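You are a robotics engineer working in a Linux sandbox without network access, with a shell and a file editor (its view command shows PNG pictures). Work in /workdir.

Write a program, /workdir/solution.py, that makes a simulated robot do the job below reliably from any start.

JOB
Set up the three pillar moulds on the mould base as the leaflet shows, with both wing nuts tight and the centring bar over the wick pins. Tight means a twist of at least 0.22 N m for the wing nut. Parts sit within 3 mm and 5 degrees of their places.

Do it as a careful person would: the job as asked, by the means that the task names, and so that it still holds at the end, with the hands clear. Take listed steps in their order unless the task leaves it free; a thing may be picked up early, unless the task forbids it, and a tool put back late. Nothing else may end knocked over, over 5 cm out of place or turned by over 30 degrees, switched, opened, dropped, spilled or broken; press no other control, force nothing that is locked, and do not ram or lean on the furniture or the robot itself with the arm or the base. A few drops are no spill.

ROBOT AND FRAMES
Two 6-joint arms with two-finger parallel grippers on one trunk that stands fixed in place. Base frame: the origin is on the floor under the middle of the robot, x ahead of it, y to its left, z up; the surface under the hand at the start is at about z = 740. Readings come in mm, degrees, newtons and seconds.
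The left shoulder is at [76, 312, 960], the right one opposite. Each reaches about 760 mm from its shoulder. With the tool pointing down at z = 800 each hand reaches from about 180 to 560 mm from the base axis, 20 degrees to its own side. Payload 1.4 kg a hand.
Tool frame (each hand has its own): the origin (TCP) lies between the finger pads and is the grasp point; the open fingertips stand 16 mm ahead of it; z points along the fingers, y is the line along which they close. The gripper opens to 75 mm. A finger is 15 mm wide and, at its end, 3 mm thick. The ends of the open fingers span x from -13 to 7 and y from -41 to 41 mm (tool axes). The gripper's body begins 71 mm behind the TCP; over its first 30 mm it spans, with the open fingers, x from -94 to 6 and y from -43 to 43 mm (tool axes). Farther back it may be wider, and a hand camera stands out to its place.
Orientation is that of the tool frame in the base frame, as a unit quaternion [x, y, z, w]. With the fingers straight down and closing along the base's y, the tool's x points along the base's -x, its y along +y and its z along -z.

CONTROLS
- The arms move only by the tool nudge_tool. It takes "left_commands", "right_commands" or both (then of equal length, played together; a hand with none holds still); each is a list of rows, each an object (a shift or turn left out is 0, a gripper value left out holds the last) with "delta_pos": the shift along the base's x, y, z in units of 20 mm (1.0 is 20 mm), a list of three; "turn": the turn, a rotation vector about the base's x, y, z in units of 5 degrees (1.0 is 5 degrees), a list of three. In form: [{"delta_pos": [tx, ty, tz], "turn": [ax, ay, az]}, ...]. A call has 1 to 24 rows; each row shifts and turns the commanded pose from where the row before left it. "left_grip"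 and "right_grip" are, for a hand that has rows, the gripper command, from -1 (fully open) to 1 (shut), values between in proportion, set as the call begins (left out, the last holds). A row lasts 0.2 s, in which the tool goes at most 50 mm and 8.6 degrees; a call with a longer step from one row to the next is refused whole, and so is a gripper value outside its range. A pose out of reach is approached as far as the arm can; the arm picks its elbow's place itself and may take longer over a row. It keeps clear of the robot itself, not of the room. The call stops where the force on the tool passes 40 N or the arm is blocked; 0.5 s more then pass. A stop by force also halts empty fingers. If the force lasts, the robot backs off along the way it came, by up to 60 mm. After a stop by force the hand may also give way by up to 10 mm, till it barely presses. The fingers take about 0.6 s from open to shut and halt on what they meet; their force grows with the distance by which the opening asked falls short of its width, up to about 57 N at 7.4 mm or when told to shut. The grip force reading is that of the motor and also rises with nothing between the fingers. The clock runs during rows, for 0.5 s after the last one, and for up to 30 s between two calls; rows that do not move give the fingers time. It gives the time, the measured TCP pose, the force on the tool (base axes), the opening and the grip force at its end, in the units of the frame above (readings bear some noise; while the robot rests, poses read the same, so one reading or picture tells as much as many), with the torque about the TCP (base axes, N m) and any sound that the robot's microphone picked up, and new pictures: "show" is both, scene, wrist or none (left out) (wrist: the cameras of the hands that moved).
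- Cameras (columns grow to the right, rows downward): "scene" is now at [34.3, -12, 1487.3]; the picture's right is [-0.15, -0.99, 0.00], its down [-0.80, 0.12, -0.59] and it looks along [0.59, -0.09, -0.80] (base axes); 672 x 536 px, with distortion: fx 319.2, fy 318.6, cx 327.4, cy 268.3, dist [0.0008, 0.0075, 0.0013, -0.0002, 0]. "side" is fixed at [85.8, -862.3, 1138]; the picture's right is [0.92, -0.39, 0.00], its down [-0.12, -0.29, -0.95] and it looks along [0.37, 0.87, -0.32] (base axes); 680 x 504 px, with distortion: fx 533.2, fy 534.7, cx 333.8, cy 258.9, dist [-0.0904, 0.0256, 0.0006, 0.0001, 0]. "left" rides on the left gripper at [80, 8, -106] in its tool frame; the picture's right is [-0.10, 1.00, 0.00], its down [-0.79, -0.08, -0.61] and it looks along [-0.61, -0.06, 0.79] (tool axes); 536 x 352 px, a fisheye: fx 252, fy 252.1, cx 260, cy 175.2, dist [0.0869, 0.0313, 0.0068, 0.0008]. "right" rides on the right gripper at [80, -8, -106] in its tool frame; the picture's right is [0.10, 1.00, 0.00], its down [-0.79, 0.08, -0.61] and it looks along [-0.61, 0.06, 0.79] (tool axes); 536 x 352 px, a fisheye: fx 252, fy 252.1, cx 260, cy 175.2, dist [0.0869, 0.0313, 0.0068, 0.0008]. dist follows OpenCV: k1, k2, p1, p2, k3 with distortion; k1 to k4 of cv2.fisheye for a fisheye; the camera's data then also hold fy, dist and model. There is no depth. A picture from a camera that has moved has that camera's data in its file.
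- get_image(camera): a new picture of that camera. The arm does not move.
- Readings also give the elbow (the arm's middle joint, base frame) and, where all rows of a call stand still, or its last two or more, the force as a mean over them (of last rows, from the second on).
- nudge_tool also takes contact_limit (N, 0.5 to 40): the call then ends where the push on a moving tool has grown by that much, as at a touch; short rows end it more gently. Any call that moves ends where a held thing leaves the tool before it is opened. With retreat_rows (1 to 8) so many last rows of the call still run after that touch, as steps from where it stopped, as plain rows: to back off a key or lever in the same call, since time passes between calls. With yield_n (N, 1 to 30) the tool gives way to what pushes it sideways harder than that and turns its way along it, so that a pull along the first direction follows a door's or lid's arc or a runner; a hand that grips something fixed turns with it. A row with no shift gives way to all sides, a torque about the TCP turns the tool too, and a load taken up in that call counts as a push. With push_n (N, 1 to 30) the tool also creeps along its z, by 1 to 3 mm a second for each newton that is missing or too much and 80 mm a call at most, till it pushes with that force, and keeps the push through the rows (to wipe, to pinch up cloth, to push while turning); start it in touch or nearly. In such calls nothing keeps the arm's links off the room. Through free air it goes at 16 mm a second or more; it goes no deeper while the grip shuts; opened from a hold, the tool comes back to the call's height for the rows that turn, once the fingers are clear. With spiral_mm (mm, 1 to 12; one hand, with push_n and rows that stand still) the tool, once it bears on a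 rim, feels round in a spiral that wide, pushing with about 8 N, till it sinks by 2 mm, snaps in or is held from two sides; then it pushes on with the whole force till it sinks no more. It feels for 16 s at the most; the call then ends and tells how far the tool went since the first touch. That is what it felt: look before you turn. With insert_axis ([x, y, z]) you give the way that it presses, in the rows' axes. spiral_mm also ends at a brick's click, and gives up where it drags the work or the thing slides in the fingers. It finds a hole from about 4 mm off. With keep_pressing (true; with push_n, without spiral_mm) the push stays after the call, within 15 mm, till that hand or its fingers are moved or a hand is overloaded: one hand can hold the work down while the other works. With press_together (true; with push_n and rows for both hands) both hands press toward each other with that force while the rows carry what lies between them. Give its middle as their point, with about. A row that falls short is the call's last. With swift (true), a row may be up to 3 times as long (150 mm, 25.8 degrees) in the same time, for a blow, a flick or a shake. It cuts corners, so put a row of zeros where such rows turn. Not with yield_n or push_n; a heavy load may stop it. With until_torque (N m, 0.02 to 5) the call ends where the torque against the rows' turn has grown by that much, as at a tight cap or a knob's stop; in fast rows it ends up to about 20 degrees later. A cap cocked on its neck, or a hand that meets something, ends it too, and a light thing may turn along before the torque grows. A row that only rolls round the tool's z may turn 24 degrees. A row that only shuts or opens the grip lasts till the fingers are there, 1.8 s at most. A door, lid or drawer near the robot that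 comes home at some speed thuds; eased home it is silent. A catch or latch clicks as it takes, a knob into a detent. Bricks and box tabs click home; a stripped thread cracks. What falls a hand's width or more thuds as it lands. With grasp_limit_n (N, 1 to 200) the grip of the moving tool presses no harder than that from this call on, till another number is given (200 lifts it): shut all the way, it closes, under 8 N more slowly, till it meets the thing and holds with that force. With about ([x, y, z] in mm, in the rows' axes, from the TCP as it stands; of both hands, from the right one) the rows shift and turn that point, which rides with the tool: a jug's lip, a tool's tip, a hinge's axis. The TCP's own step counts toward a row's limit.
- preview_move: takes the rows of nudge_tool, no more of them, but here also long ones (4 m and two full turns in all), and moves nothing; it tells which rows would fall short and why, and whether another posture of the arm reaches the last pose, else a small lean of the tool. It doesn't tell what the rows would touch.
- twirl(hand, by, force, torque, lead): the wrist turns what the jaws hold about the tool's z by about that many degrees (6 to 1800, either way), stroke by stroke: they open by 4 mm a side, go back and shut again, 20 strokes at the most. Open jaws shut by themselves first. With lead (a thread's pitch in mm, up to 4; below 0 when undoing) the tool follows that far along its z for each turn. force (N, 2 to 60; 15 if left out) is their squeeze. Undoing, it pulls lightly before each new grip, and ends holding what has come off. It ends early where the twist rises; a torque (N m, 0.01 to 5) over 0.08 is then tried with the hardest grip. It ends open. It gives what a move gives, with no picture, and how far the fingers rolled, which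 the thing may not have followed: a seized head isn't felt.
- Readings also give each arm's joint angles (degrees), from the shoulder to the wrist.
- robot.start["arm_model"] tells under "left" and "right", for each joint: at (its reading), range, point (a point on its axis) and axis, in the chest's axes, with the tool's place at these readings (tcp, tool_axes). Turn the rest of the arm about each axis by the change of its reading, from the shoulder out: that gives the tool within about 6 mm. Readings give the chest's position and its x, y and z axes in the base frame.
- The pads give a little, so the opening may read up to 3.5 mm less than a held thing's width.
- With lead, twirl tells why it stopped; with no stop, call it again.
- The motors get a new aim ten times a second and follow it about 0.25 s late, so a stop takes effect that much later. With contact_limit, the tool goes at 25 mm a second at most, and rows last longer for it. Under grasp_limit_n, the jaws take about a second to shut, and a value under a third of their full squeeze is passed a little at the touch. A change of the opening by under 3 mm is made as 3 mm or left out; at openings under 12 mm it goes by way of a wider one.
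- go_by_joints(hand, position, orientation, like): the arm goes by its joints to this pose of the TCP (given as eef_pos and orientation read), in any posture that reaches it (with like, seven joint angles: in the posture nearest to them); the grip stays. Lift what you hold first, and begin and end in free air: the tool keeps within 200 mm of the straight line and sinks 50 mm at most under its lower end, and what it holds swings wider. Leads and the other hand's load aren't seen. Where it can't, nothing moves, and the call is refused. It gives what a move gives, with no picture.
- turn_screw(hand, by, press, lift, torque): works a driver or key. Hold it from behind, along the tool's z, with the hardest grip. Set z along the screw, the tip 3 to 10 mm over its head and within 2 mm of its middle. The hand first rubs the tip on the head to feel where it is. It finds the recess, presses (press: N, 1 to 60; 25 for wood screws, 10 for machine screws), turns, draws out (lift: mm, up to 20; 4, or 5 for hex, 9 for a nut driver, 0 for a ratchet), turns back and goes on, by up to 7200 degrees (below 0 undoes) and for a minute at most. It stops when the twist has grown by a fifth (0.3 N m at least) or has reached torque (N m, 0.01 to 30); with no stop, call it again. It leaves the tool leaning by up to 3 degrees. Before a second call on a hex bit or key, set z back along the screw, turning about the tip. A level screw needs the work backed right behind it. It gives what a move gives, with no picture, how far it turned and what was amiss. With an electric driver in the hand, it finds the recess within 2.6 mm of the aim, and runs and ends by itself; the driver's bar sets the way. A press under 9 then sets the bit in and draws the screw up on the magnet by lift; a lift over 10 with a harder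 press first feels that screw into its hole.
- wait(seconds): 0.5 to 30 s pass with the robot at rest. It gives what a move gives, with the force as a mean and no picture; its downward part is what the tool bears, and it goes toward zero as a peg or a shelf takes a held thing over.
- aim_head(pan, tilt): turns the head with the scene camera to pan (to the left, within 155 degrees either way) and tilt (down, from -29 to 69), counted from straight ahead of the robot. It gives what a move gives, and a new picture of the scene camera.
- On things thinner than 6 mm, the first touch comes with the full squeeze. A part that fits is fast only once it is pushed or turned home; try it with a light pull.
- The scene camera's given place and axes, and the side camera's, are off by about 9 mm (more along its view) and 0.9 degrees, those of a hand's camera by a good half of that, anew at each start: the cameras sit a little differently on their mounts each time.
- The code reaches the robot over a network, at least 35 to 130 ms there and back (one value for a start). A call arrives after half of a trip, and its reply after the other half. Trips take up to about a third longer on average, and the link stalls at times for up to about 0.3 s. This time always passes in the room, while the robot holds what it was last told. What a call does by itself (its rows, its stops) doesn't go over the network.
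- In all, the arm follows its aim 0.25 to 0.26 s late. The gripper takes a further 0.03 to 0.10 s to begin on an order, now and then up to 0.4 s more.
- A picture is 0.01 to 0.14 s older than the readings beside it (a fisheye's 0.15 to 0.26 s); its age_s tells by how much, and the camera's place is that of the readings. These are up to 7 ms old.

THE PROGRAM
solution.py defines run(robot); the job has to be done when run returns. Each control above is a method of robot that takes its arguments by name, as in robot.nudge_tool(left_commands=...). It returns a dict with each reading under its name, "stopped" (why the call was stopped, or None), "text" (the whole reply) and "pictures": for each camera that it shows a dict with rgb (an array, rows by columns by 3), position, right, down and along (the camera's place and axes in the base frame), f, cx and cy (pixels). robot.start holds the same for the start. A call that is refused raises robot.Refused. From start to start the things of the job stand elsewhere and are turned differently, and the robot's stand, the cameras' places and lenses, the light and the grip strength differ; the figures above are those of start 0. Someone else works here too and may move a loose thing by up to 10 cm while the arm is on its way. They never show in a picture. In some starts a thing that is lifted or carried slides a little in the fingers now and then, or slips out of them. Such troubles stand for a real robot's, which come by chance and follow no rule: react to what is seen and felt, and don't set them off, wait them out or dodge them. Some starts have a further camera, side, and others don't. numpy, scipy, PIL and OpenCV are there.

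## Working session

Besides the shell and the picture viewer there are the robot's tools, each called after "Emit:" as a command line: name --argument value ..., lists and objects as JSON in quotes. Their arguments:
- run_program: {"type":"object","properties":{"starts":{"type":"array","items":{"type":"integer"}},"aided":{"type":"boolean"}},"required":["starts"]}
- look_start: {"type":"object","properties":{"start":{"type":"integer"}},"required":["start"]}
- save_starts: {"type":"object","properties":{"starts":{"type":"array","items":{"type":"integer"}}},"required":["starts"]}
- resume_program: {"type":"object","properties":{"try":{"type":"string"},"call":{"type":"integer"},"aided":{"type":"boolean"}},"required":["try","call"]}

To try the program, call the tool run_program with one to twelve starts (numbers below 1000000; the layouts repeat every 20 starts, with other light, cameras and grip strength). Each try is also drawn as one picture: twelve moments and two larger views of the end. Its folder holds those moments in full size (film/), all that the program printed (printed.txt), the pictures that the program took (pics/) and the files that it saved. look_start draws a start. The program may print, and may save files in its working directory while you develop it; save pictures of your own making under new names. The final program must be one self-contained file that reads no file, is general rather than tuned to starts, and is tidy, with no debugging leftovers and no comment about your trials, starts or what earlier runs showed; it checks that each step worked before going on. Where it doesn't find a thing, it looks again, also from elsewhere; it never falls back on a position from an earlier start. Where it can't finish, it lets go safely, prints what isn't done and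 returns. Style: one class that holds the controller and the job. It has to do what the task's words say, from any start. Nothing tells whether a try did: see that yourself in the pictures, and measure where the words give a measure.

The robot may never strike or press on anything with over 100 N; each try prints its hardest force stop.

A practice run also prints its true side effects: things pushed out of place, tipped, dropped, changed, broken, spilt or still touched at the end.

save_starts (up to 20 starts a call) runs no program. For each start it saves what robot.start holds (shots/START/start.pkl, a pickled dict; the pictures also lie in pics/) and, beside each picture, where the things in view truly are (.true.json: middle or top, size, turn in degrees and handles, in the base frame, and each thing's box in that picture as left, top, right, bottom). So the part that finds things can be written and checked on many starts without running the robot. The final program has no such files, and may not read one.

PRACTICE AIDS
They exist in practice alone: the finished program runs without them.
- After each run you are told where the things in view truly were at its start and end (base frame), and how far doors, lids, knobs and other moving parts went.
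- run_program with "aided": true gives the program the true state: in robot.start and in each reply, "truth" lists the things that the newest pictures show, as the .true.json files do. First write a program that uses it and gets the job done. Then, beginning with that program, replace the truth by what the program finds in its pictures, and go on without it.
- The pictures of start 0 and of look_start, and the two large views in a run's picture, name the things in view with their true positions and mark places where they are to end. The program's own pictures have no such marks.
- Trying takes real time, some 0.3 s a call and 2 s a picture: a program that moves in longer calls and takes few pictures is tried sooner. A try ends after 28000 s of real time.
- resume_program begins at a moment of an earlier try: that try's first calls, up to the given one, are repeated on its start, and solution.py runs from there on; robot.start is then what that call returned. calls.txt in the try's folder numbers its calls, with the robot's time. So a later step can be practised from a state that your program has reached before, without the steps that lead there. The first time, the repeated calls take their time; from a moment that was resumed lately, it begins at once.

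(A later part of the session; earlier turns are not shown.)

```bash
cd /workdir; wc -l src/*.py; ls runs | tail -30; cat src/ctl.py
```

```text
  409 src/ctl.py
  206 src/find.py
  500 src/job.py
  153 src/kin.py
   49 src/seek.py
  157 src/shapes.py
  339 src/vis.py
 1813 total
037_start3
038_start12
038_start23
038_start3
039_start23
040_start16
040_start17
040_start3
040_start6
040_start7
040_start9
041_start6
042_start6
043_start6
044_start0
044_start1
044_start11
044_start15
044_start19
044_start2
045_start1
045_start13
045_start14
045_start16
045_start17
045_start18
045_start2
045_start4
045_start6
045_start8
from seek import *
#--
ERROR_SPREAD = np.array([[5, 5, 12, .8, .8, .8], [.7, .7, .7, 2.5, 2, 2.5], [.1, .04, .04, .25, .3, .3], [8, 8, 3, .5, .4, .1]])
PLAY = np.array([.1, 0, 0, 0, 0, .07])
FRICTION = np.array([.11, .3, .18, .22, .22, .19])
BACK, TALL = 45., BOARD + 80
FINGER = np.array([(6.5, 17.5, -36), (6.5, 7.05, -11), (6.5, 2.2, 16), (6.5, 0, 16), (-7.6, 0, 16), (-20.8, 0, 0), (-34.7, 0, -24)])
TIGHT = .42
ASIDE = np.array([(0, 0), (0, 0), (1.8, 0), (-1.8, 0), (0, 1.4), (0, -1.4), (3.4, 0), (-3.4, 0), (2, 2), (-2, 2), (-2, -2), (2, -2)])
Setback = RuntimeError


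class Moulds:
    def __init__(self, robot):
        self.robot, self.now = robot, robot.start
        self.arms = self.left, self.right = [make_arm(robot.start, side) for side in ('left', 'right')]
        for arm, other in self.arms, self.arms[::-1]:
            arm.neighbour = np.array([other.points[0], put(forward(other, other.parked), -45 * X)])[:, :2]
            arm.cast = colour_cast(robot.start['pictures'][arm.side])
            arm.view = make_view(robot.start['pictures'][arm.side], arm.cast)
            arm.given = inv(reading(self.now, arm.side)) @ arm.view.T
            arm.q = np.array(self.now[arm.side + '_joint angles'])[JOINTS]
            arm.play, arm.lead = np.zeros((2, 6))
            arm.opening, arm.held, arm.sights, arm.marks = 75., None, [], []
            set_errors(arm, np.zeros((4, 6)))
        self.chance = np.random.default_rng(0)
        self.errors, self.floor, self.changed, self.slots = np.zeros(60), TABLE, True, [-69.5, 0, 69.5]
        self.base, self.plate, self.bar = make_base(), make_plate(), make_bar()
        self.boards = [make_board('seal board', ((80, 106), (-95, 95), (9, 31))),
                       make_board('clamp board', *[((x - 3.8, x + 3.8), (-106, 2), (9, 18)) for x in (-60.4, 60.4)])]
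        self.seals, self.pins, self.tubes = ([make(size) for size in SIZES] for make in (make_seal, make_pin, make_tube))
        self.nuts = [make_nut(x) for x in (-POST, POST)]
        self.parts = [*self.seals, *self.pins, *self.tubes, self.plate, *self.nuts, self.bar]
        self.landmarks = [self.base, *self.boards]
        self.furniture = [make_leaflet(), make_tray()]
        self.shelf = make_thing('shelf', None, [block((-900, -60), (350, 1200), (0, 800))])
        self.trunk = make_thing('trunk', None, [block((-200, 150), (-500, 500), (800, 890))], T=frame())
        self.things = [*self.landmarks, *self.parts, *self.furniture, self.shelf, self.trunk]

    # Moving

    def call(self, name, **arguments):
        self.now = getattr(self.robot, name)(**arguments)
        for arm in self.arms:
            q = np.array(self.now[arm.side + '_joint angles'])[JOINTS]
            arm.q, arm.play = q, np.clip(arm.play + arm.q - q, -PLAY, PLAY)
        return self.now['stopped'] or 'the pose is out of reach' * ('out of reach' in self.now['text'])

    def come_to_rest(self, arm):
        """Wait till the arm has stopped swinging."""
        for _ in range(20):
            before = reading(self.now, arm.side)
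            self.call('wait', seconds=.5)
            if np.linalg.norm(gap(reading(self.now, arm.side), before)) < .6:
                break

    def pose(self, arm):
        """Where the tool truly is."""
        return carried(arm, arm.q, arm.play) @ inv(forward(arm, arm.q)) @ reading(self.now, arm.side)

    def steer(self, arm, postures, rest=2, **options):
        """Move the arm's aim through the postures; gives why it was stopped, if it was."""
        aims = [forward(arm, joints(arm, self.pose(arm)) + arm.lead)]
        for q in postures:
            aims += list(between(aims[-1], forward(arm, q), 49, 8.5))
        steps = [gap(B, A) for A, B in zip(aims, aims[1:])] + [np.zeros(6)] * rest
        arm.lead = np.zeros(6)
        for first in range(0, len(steps), 24):
            rows = [{'delta_pos': (d[:3] / 20).tolist(), 'turn': (d[3:] / 5).tolist()} for d in steps[first:first + 24]]
            stopped = self.call('nudge_tool', **{arm.side + '_commands': rows}, **options)
            if stopped or (first + 24 >= len(steps) and arm.q[2] < 38):
                self.come_to_rest(arm)
            if arm.held:
                self.feel_hold(arm, stopped)
            if stopped:
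                return stopped
        arm.lead = postures[-1] - joints(arm, self.pose(arm))

    def feel_hold(self, arm, stopped):
        """Notice a part that has left the fingers, and may then have dropped into its place, or has turned in them."""
        held, opening = arm.held, self.now[arm.side + '_opening']
        if opening < 1 or 'left the tool' in stopped:
            home, arm.held = self.base.T @ held.part.home, None
            held.part.T = home if np.linalg.norm((self.pose(arm) @ held.T - home)[:2, 3]) < 50 else None
            raise Setback('it slipped out of the fingers')
        if opening < held.width - 3:
            held.width = opening
            raise Setback('it has turned in the fingers')

    def follow(self, arm, path, rest=2, touch=False, pace=2.5, **options):
        """Lead the tool through the poses, allowing for the lag that friction gives each joint.

        The elbow turns by pace degrees a row at most. A stretched arm swings, so it goes slower and in a move of its own."""
        q = joints(arm, np.r_[[self.pose(arm)], path])
        counts = abs(np.diff(q[:, 2])) / np.interp(q[1:, 2], [25, 60], [pace / 2, pace])
        q = np.concatenate([q[:1], *(np.linspace(a, b, int(n) + 2)[1:] for a, b, n in zip(q, q[1:], counts))])
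        lags = [np.clip(arm.lead, -FRICTION, FRICTION)]
        for step in np.diff(q, axis=0):
            lags.append(np.clip(lags[-1] + 3 * step, -FRICTION, FRICTION))
        stretched = q[:-1, 2] < (46 if q[:, 2].min() < 36 and np.ptp(q[:, 2]) > 25 else 0)
        for leg in np.split((q + lags - lags[0] + arm.lead)[1:], 1 + np.flatnonzero(np.diff(stretched))):
            stopped = self.steer(arm, leg, rest, **options)
            if stopped and (options or 'force' in stopped or np.linalg.norm((carried(arm, leg[-1]) - self.pose(arm))[:3, 3]) > 25):
                break
            stopped = None
        if not touch:
            arm.lead = np.clip(arm.lead, -FRICTION, FRICTION)
            if stopped and not options:
                raise Setback(stopped)
        return stopped

    def bear(self, arm, T, point, force, shake=0., drift=0.):
        """Aim at a pose so that the arm pushes there with a force, circling sideways so that nothing jams."""
        q = joints(arm, T)
        start, end = joints(arm, self.pose(arm)) + arm.lead, q + drift + strain(arm, q, put(T, point), force)
        way = np.array([(start + end) / 2, end])
        if shake:
            radius = np.array([.5, 1, 1, 1, 1, 1, 1, .8, .6, .3, 0])[:, None] * shake
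            a = np.radians(np.arange(len(radius)) * 60)
            circle = joints(arm, frames(T[:3, 3] + radius * np.c_[np.cos(a), np.sin(a), 0 * a], T[:3, :3])) - q
            way = np.r_[way[:1], end + circle]
        return self.steer(arm, way, 1)

    def relax(self, arm):
        """Take the load off the arm where it stands."""
        self.bear(arm, self.pose(arm), np.zeros(3), np.zeros(3))

    def line(self, arm, T, step=8., **options):
        return self.follow(arm, between(self.pose(arm), T, step, step / 2), **options)

    def settle(self, arm, T, within=1., tries=4, point=(0, 0, 0)):
        """Go to a pose near by, and make up for the joints' softness till the tool's point is there."""
        for _ in range(tries):
            at = self.pose(arm)
            if np.linalg.norm((put(T, point) - put(at, point)) * [1, 1, .5]) < within and np.linalg.norm(gap(T, at)[3:]) < 1:
                break
            self.line(arm, T)

    def back_off(self, arm, back=BACK):
        """Draw the hand back along its fingers, less far where the arm would come to its limits."""
        way = self.pose(arm) @ frames(np.outer(np.linspace(-back, -20, 6), Z), np.eye(3))
        self.line(arm, way[np.minimum(room(arm, joints(arm, way)), 0).argmax()], 10)

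    def grip(self, arm, opening, force=200):
        arm.opening = float(round(opening))
        self.call('nudge_tool', **{arm.side + '_commands': [{}], arm.side + '_grip': 1 - arm.opening / 37.5}, grasp_limit_n=force)
        return self.now[arm.side + '_opening']

    def clearance(self, arm, poses, opening=None, skip=None, touch=False, floor=TABLE):
        """The least distance of the hand, and of what it holds, from the things around, for each pose."""
        balls = hand_balls(arm.opening if opening is None else opening)
        if touch:
            balls = balls - np.outer(np.interp(balls[:, 2], [-15, 5], [0, 4]), [0, 0, 0, 1])
        if arm.held:
            skip = arm.held.part
            edges = put(arm.held.T, np.concatenate([s.edges[::5, :3] for s in skip.shape if s.sign > 0]))
            balls = np.r_[balls, np.insert(edges[::1 + len(edges) // 150], 3, 1, axis=1)]
        P = np.einsum('nij,mj->nmi', poses[:, :3, :3], balls[:, :3]) + poses[:, None, :3, 3]
        motor = [[*(arm.wrist + (arm.points[4] - arm.wrist) * k), 1] for k in (1, 1.7)]
        P = np.concatenate([P, (links(arm, inverse(arm, poses))[3] @ np.transpose(motor))[:, :3].swapaxes(1, 2)], 1)
        radius = np.r_[balls[:, 3], 40, 40]
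        return np.minimum(self.least_gap(P, radius, skip), (P[..., 2] - radius).min(1) - np.maximum(floor, self.floor))

    def headroom(self, arm, poses, opening, skip):
        """The least distance from the tall loose parts of a hand that sinks under each pose, as it does on starting off."""
        balls = hand_balls(opening)
        P = np.einsum('nij,mj->nmi', poses[:, :3, :3], balls[:, :3]) + poses[:, None, :3, 3] - 10 * Z
        tall = [p for p in self.tubes + self.pins if p.T is not None and not p.seated and p is not skip and abs(p.T[2, 2]) > .5]
        return np.min([np.full(len(P), 99.), *((distance(p, P) - balls[:, 3]).min(1) for p in tall)], 0)

    def least_gap(self, P, radius, skip):
        """The least distance from the things for each row of balls."""
        least = (P[..., 2] - TABLE - radius).min(1)
        middle = P.mean(1)
        size = np.linalg.norm(P - middle[:, None], axis=2).max(1)
        for thing in self.things:
            if thing.T is not None and thing is not skip:
                near = distance(thing, middle) < size + np.minimum(least, 60) + np.max(radius)
                if near.any():
                    least[near] = np.minimum(least[near], (distance(thing, P[near]) - radius).min(1))
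        return least

    def raised(self, arm, T, rise, least=2.):
        """The posture with the tool that much higher, drawn toward the shoulder as far as its reach needs."""
        inward = unit((arm.points[0] - T[:3, 3]) * [1, 1, 0])
        q = joints(arm, frames(T[:3, 3] + Z * rise + np.outer(np.arange(0, 200, 10), inward), T[:3, :3]))
        fine = np.flatnonzero(room(arm, q) > least)
        return q[fine[0]] if len(fine) else joints(arm, T)

    def travel(self, arm, T, margin=20.):
        """Go to a pose by the lowest way that keeps clear of the things."""
        best, ends = None, [(E, min(2, room(arm, joints(arm, E)) - .1)) for E in (self.pose(arm), T)]
        for height in (0, 830, 870, 910, 950, 990, 1030, 1070):
            tops = [self.raised(arm, E, max(0, height - E[2, 3]), least) for E, least in ends]
            stations = [joints(arm, self.pose(arm)), *tops, joints(arm, T)]
            q = np.concatenate([np.linspace(a, b, 41) for a, b in zip(stations, stations[1:])])
            path = carried(arm, q)
            effort = np.maximum(np.linalg.norm(np.diff(path[:, :3, 3], axis=0), axis=1) / 38,
                                np.linalg.norm(turn_of(path[1:, :3, :3] @ path[:-1, :3, :3].swapaxes(1, 2)), axis=1) / 7)
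            effort = np.r_[0, effort.cumsum()] + 1e-9 * np.arange(len(q))

            def sampled(n):
                return carried(arm, np.transpose([np.interp(np.linspace(0, effort[-1], n), effort, j) for j in q.T]))
            path = sampled(int(effort[-1] * 3) + 3)
            away = path[:, None, :3, 3] - path[[0, -1], :3, 3]
            free = self.clearance(arm, path, floor=np.where(np.linalg.norm(away[..., :2], axis=2).min(1) > 80, TALL - 15, TABLE))
            away = np.linalg.norm(away, axis=2) * .3
            spare = (free - np.minimum(margin, (free[[0, -1]] + away - 1).min(1))).min()
            if best is None or spare > best[0]:
                best = spare, sampled(int(effort[-1]) + 2)[1:]
            if spare >= 0:
                break
        return self.follow(arm, best[1], rest=3, pace=12)

    def park(self, arm):
        self.travel(arm, carried(arm, arm.parked))

    def make_way(self, arm):
        """Get the other arm out of this one's way."""
        other = self.left if arm is self.right else self.right
        if abs(other.q[1:5] - FOLDED).max() > 10:
            self.park(other)
        return arm

    def nearest(self, point):
        return self.make_way(min(self.arms, key=lambda arm: np.linalg.norm(arm.points[0] - point)))

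    def fold(self, arm):
        """Draw the hand in toward its shoulder, so that it swings clear of the furniture at the side."""
        self.follow(arm, carried(arm, np.linspace(arm.q, [arm.q[0], *FOLDED, arm.q[5]], 7)[1:]), rest=0, pace=12)

    # Seeing

    def around(self, thing, T, skip=()):
        """The shapes and poses of the things that may hide a part of this one at T."""
        return [(t.shape, t.T) for t in self.things if t is not thing and t.T is not None and t.shape
                and all(t is not s for s in skip) and distance(t, T[None, :3, 3])[0] < (150 if thing.grasps else 240)]

    def refit(self, thing, views, reach, doubt, slack=.01, mates=()):
        """Find a thing near its pose; mates are things that are fixed to it."""
        others, mates = self.around(thing, thing.T, mates), [(t.shape, inv(thing.T) @ t.T) for t in mates]
        T = slide(views, thing.shape, thing.T, reach, others, mates)
        return max((fit(views, thing.shape, start, doubt, others, prior=thing.T, slack=slack, mates=mates) for start in (T, thing.T)),
                   key=lambda f: f.score - .004 * ((gap(f.T, thing.T) / doubt) ** 2).sum())

    def blind(self, arm):
        """The part of the hand's picture that the hand itself may fill."""
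        hand = np.zeros(arm.view.size[::-1], np.uint8)
        finger = np.r_[FINGER, [(-70, 0, -40), (6.5, 0, -71), (6.5, 32, -60)]] + Y * self.now[arm.side + '_opening'] / 2
        body = [(x, y, z) for x in (-94, 10) for y in (-75, 0, 75) for z in (-58, -110)]
        for points in (finger, finger * [1, -1, 1], body):
            cv2.fillConvexPoly(hand, cv2.convexHull(lens(arm.view, put(inv(arm.mount), points)).astype(np.int32)), 1)
        return cv2.dilate(hand, np.ones((9, 9)))

    def snap(self, arm):
        """A picture of the hand's camera."""
        self.come_to_rest(arm)
        v = make_view(self.robot.get_image(camera=arm.side)['pictures'][arm.side], arm.cast)
        v.T = self.pose(arm) @ arm.mount
        if arm.held:
            arm.held.part.T = self.pose(arm) @ arm.held.T
        dark = (v.smooth.max(2) < .55 * v.level) & (np.ptp(v.smooth, axis=2) < .12 * v.level)
        v.free = 1 - cv2.dilate(cv2.morphologyEx(self.blind(arm) & dark, cv2.MORPH_OPEN, np.ones((3, 3))), np.ones((7, 7)))
        return v

    def look(self, arm, at, trust=12):
        """A picture of a place; the base or the board next to it shows where the hand is, better than the joints do.

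        If they differ by more than trust (mm), it is the landmark that has moved."""
        arm.foot = arm.stand
        v = self.snap(arm)
        mark = min(self.landmarks, key=lambda t: distance(t, at[None])[0])
        riders = [p for p in self.parts if p.T is not None and (p.seated if mark is self.base else distance(mark, p.T[None, :3, 3])[0] < 10)]
        mates = [p for p in riders if p.seated and p.kind in ('seal', 'plate')]

        def shift(found):
            d = gap(found.T, mark.T) * [1, 1, 0, 0, 0, 1]
            return d, np.linalg.norm(d * [1, 1, 0, 0, 0, 3])
        found = self.refit(mark, [v], 9, [2, 2, 2, .4, .4, .4], mates=mates)
        lost = found.score < .5 and found.seen > 400
        if lost or shift(found)[1] > trust:
            loose = self.refit(mark, [v], 90 if lost else 15, [40, 40, 2, .4, .4, 5], mates=mates)
            d, size = shift(loose)
            if size > trust and loose.seen > 400 and loose.score > max(.55, found.score + (.15 if size > 15 else -.02)):
                found, motion = loose, moved(mark.T, d) @ inv(mark.T)
                for thing in mark, *riders:
                    thing.T = motion @ thing.T
                if arm.held and mark is self.base:
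                    raise Setback('the base has moved')
        if found.score > .45:
            arm.foot = mark.T @ inv(found.T) @ arm.foot
        v.T = self.pose(arm) @ arm.mount
        return v

    def vantages(self, arm, target, ranges, margin):
        """Tool poses that look at a point, the most upright first."""
        azimuth = angle(Z, X, target - arm.points[0])
        side, tilt, roll, stand = spread((-75, -50, -25, 0, 25, 50, 75), (0, 15, 30, 45, 60), range(-135, 136, 45), ranges)
        R = pointing(azimuth + side, tilt, roll)
        poses = frames(target - R[:, :, 2] * stand[:, None], R)[np.argsort(tilt + abs(roll) + abs(side), kind='stable')]
        poses = poses[(room(arm, joints(arm, poses)) > 6) & (poses[:, :3, :3] @ arm.mount[:3, 3] @ Z > 20)]
        return poses[self.clearance(arm, poses) > margin]

    def outlooks(self, arm, middle, count):
        """High tool poses that together show all the table around a point from several sides."""
        poses = np.concatenate([self.vantages(arm, middle + 90 * d, (230, 290), 40) for d in ring(1, 0, n=4)])
        eyes = poses @ arm.mount
        x, y = spread(*[np.arange(-240, 241, 40)] * 2)
        ground = np.c_[x, y, 0 * x] + middle
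        C = np.einsum('nmi,nij->nmj', ground - eyes[:, None, :3, 3], eyes[:, :3, :3])
        worth = sample(np.pad(1 - self.blind(arm)[1:-1, 1:-1], 1), lens(arm.view, C)) * np.minimum(
            350 * (eyes[:, 2, 3:] - TABLE) / (C * C).sum(2), 1)
        need, chosen = np.exp(-(x * x + y * y) / 300 ** 2), []
        for _ in range(count):
            chosen.append((worth @ need).argmax())
            need *= 1 - .6 * worth[chosen[-1]]
            worth *= np.minimum(np.linalg.norm(eyes[:, :3, 3] - eyes[chosen[-1], :3, 3], axis=1, keepdims=True) / 120, 1)
        return poses[sorted(chosen, key=lambda i: joints(arm, poses[i])[5])]

    def adjust(self, guesses):
        """Fit the arms' errors and the landmarks' places to all sights of them and of the fingers."""
        def misses(x):
            places = x[48:].reshape(3, 4)
            for mark, guess, d in zip(self.landmarks, guesses, places):
                mark.T = moved(guess, np.r_[d[:3], 0, 0, d[3]])
            shared = places.mean(0) * [1, 1, 0, 0]
            out = [shared / 20, ((places - shared) / [10, 10, .3, 4]).ravel()]
            for arm, errors in zip(self.arms, x[:48].reshape(2, 4, 6)):
                set_errors(arm, errors)
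                out.append((errors / ERROR_SPREAD).ravel())
                if arm.sights:
                    q, play, rest, seen, weight, known = map(np.array, zip(*[(s.q, s.play, s.rest, s.T, s.weight, s.mark.T) for s in arm.sights]))
                    out.append((weight @ gap(carried(arm, q, play) @ rest @ arm.mount @ seen, known)[..., None]).ravel())
                out += [((lens(m.view, put(inv(arm.mount), m.P)) - m.uv) * m.normal).sum(1) * m.weight for m in arm.marks]
            return np.concatenate(out)
        self.errors = least_squares(misses, self.errors, loss='soft_l1', f_scale=2, max_nfev=7).x
        return misses(self.errors)

    def sight(self, arm, s, reach):
        """Note where a shot shows its landmark, and which way round the base fits it better."""
        v, shape = s.view, s.mark.shape
        v.T = carried(arm, s.q, s.play) @ s.rest @ arm.mount
        T = slide([v], shape, s.mark.T, reach, turns=(-4, 0, 4))
        starts = [slide([v], shape, frame((T - v.T)[:3, 3] * nearer) @ T, 9, turns=(-2, 0, 2)) for nearer in (-.06, -.03, .03)]

        def best(starts):
            return max((fit([v], shape, T, [20] * 3 + [5] * 3, reaches=(6, 5, 3, 2, 2)) for T in starts), key=lambda f: f.score)
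        found, s.reversed = best([s.mark.T, T, *starts]), 0.
        if s.mark is self.base:
            other = best([found.T @ ROUND[12]])
            other.T, s.reversed = other.T @ ROUND[12], other.score - found.score
            found = other if s.reversed > 0 else found
        if found.score > .5 and found.seen > 500:
            doubt = 4 * np.linalg.inv(found.info) + np.diag([.4, .4, .4, .12, .12, .15]) ** 2
            s.T, s.weight = inv(v.T) @ found.T, np.linalg.cholesky(np.linalg.inv(doubt)).T
            arm.sights.append(s)

    def mark_fingers(self, arm, v, opening, reach):
        """Where the view shows the edges of the fingers."""
        corners = FINGER + Y * (opening / 2 + .5)
        P, along = np.concatenate([
            [np.linspace(a, b, 2 * n + 1)[1::2], np.tile(unit(b - a), (n, 1))]
            for i, n in ((0, 14), (1, 10), (2, 3), (4, 9), (5, 10)) for a, b in (corners[i:i + 2], corners[i:i + 2] * [1, -1, 1])], 1)
        uv = lens(v, put(inv(arm.mount), P))
        normal = unit((lens(v, put(inv(arm.mount), P + along / 10)) - uv)[:, ::-1] * [1, -1])
        offset, weight = match(v, Bag(uv=uv, normal=normal, line=np.zeros(len(P), bool), channels=np.array([CHANNELS[None]])), reach)
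        return Bag(view=v, P=P, uv=uv + normal * offset[:, None], normal=normal, weight=weight * 2 / reach)

    def round_trip(self, arm):
        """Tool poses that look at the base in postures as unlike each other as can be."""
        far = np.linalg.norm(self.base.T[:2, 3] - arm.points[0, :2]) > 600
        poses = self.vantages(arm, self.base.T[:3, 3] + 40 * Z, (130, 170, 220) if far else (100, 130, 170), 40)
        q = joints(arm, poses) * [2, .5, .5, 1, 1.5, .6]
        chosen = [0]
        while len(chosen) < min(10, len(q)):
            chosen.append(np.linalg.norm(q[:, None] - q[chosen], axis=2).min(1).argmax())
        return poses[[0] + sorted(chosen[1:], key=lambda i: q[i, 5])]

    def calibrate(self):
        """Look at the boards and the base from many postures, and learn how the arms and cameras truly sit."""
        self.floor, guesses = TALL, [mark.T for mark in self.landmarks]
        rigid = [(thing, thing.T) for thing in (*self.furniture, *self.pins) if thing.T is not None]
        for arm, board in zip(self.arms, self.boards):
            shots = []
            for mark in board, self.base:
                for T in self.outlooks(arm, board.T[:3, 3], 5) if mark is board else self.round_trip(arm):
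                    self.travel(arm, T, 35)
                    shots.append(Bag(view=self.snap(arm), mark=mark, q=arm.q, play=arm.play,
                                     rest=inv(forward(arm, arm.q)) @ reading(self.now, arm.side)))
                    self.sight(arm, shots[-1], 60 if len(arm.sights) < 2 else 36)
                    self.adjust(guesses)
                    for thing, first in rigid:
                        thing.T = frame(self.errors[48:].reshape(3, 4)[:, :3].mean(0)) @ first
            arm.sights = []
            for shot in shots:
                self.sight(arm, shot, 12)
            fingers = make_view({**self.robot.start['pictures'][arm.side],
                                 'rgb': np.percentile([s.view.rgb for s in shots], 75, axis=0).astype(np.uint8)})
            for reach in (10, 6, 4, 2, 2):
                arm.marks = [self.mark_fingers(arm, fingers, 75, reach)]
                self.adjust(guesses)
            for shot in shots:
                del shot.view
            self.park(arm)
            if len(arm.sights) < 7:
                raise Setback(f'the {arm.side} camera does not make out the base and its board')
        if sum(s.reversed for arm in self.arms for s in arm.sights) > 0:
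            self.base.T = self.base.T @ ROUND[12]
        self.slots.sort(reverse=bool(self.base.T[1, 0] > 0))
```

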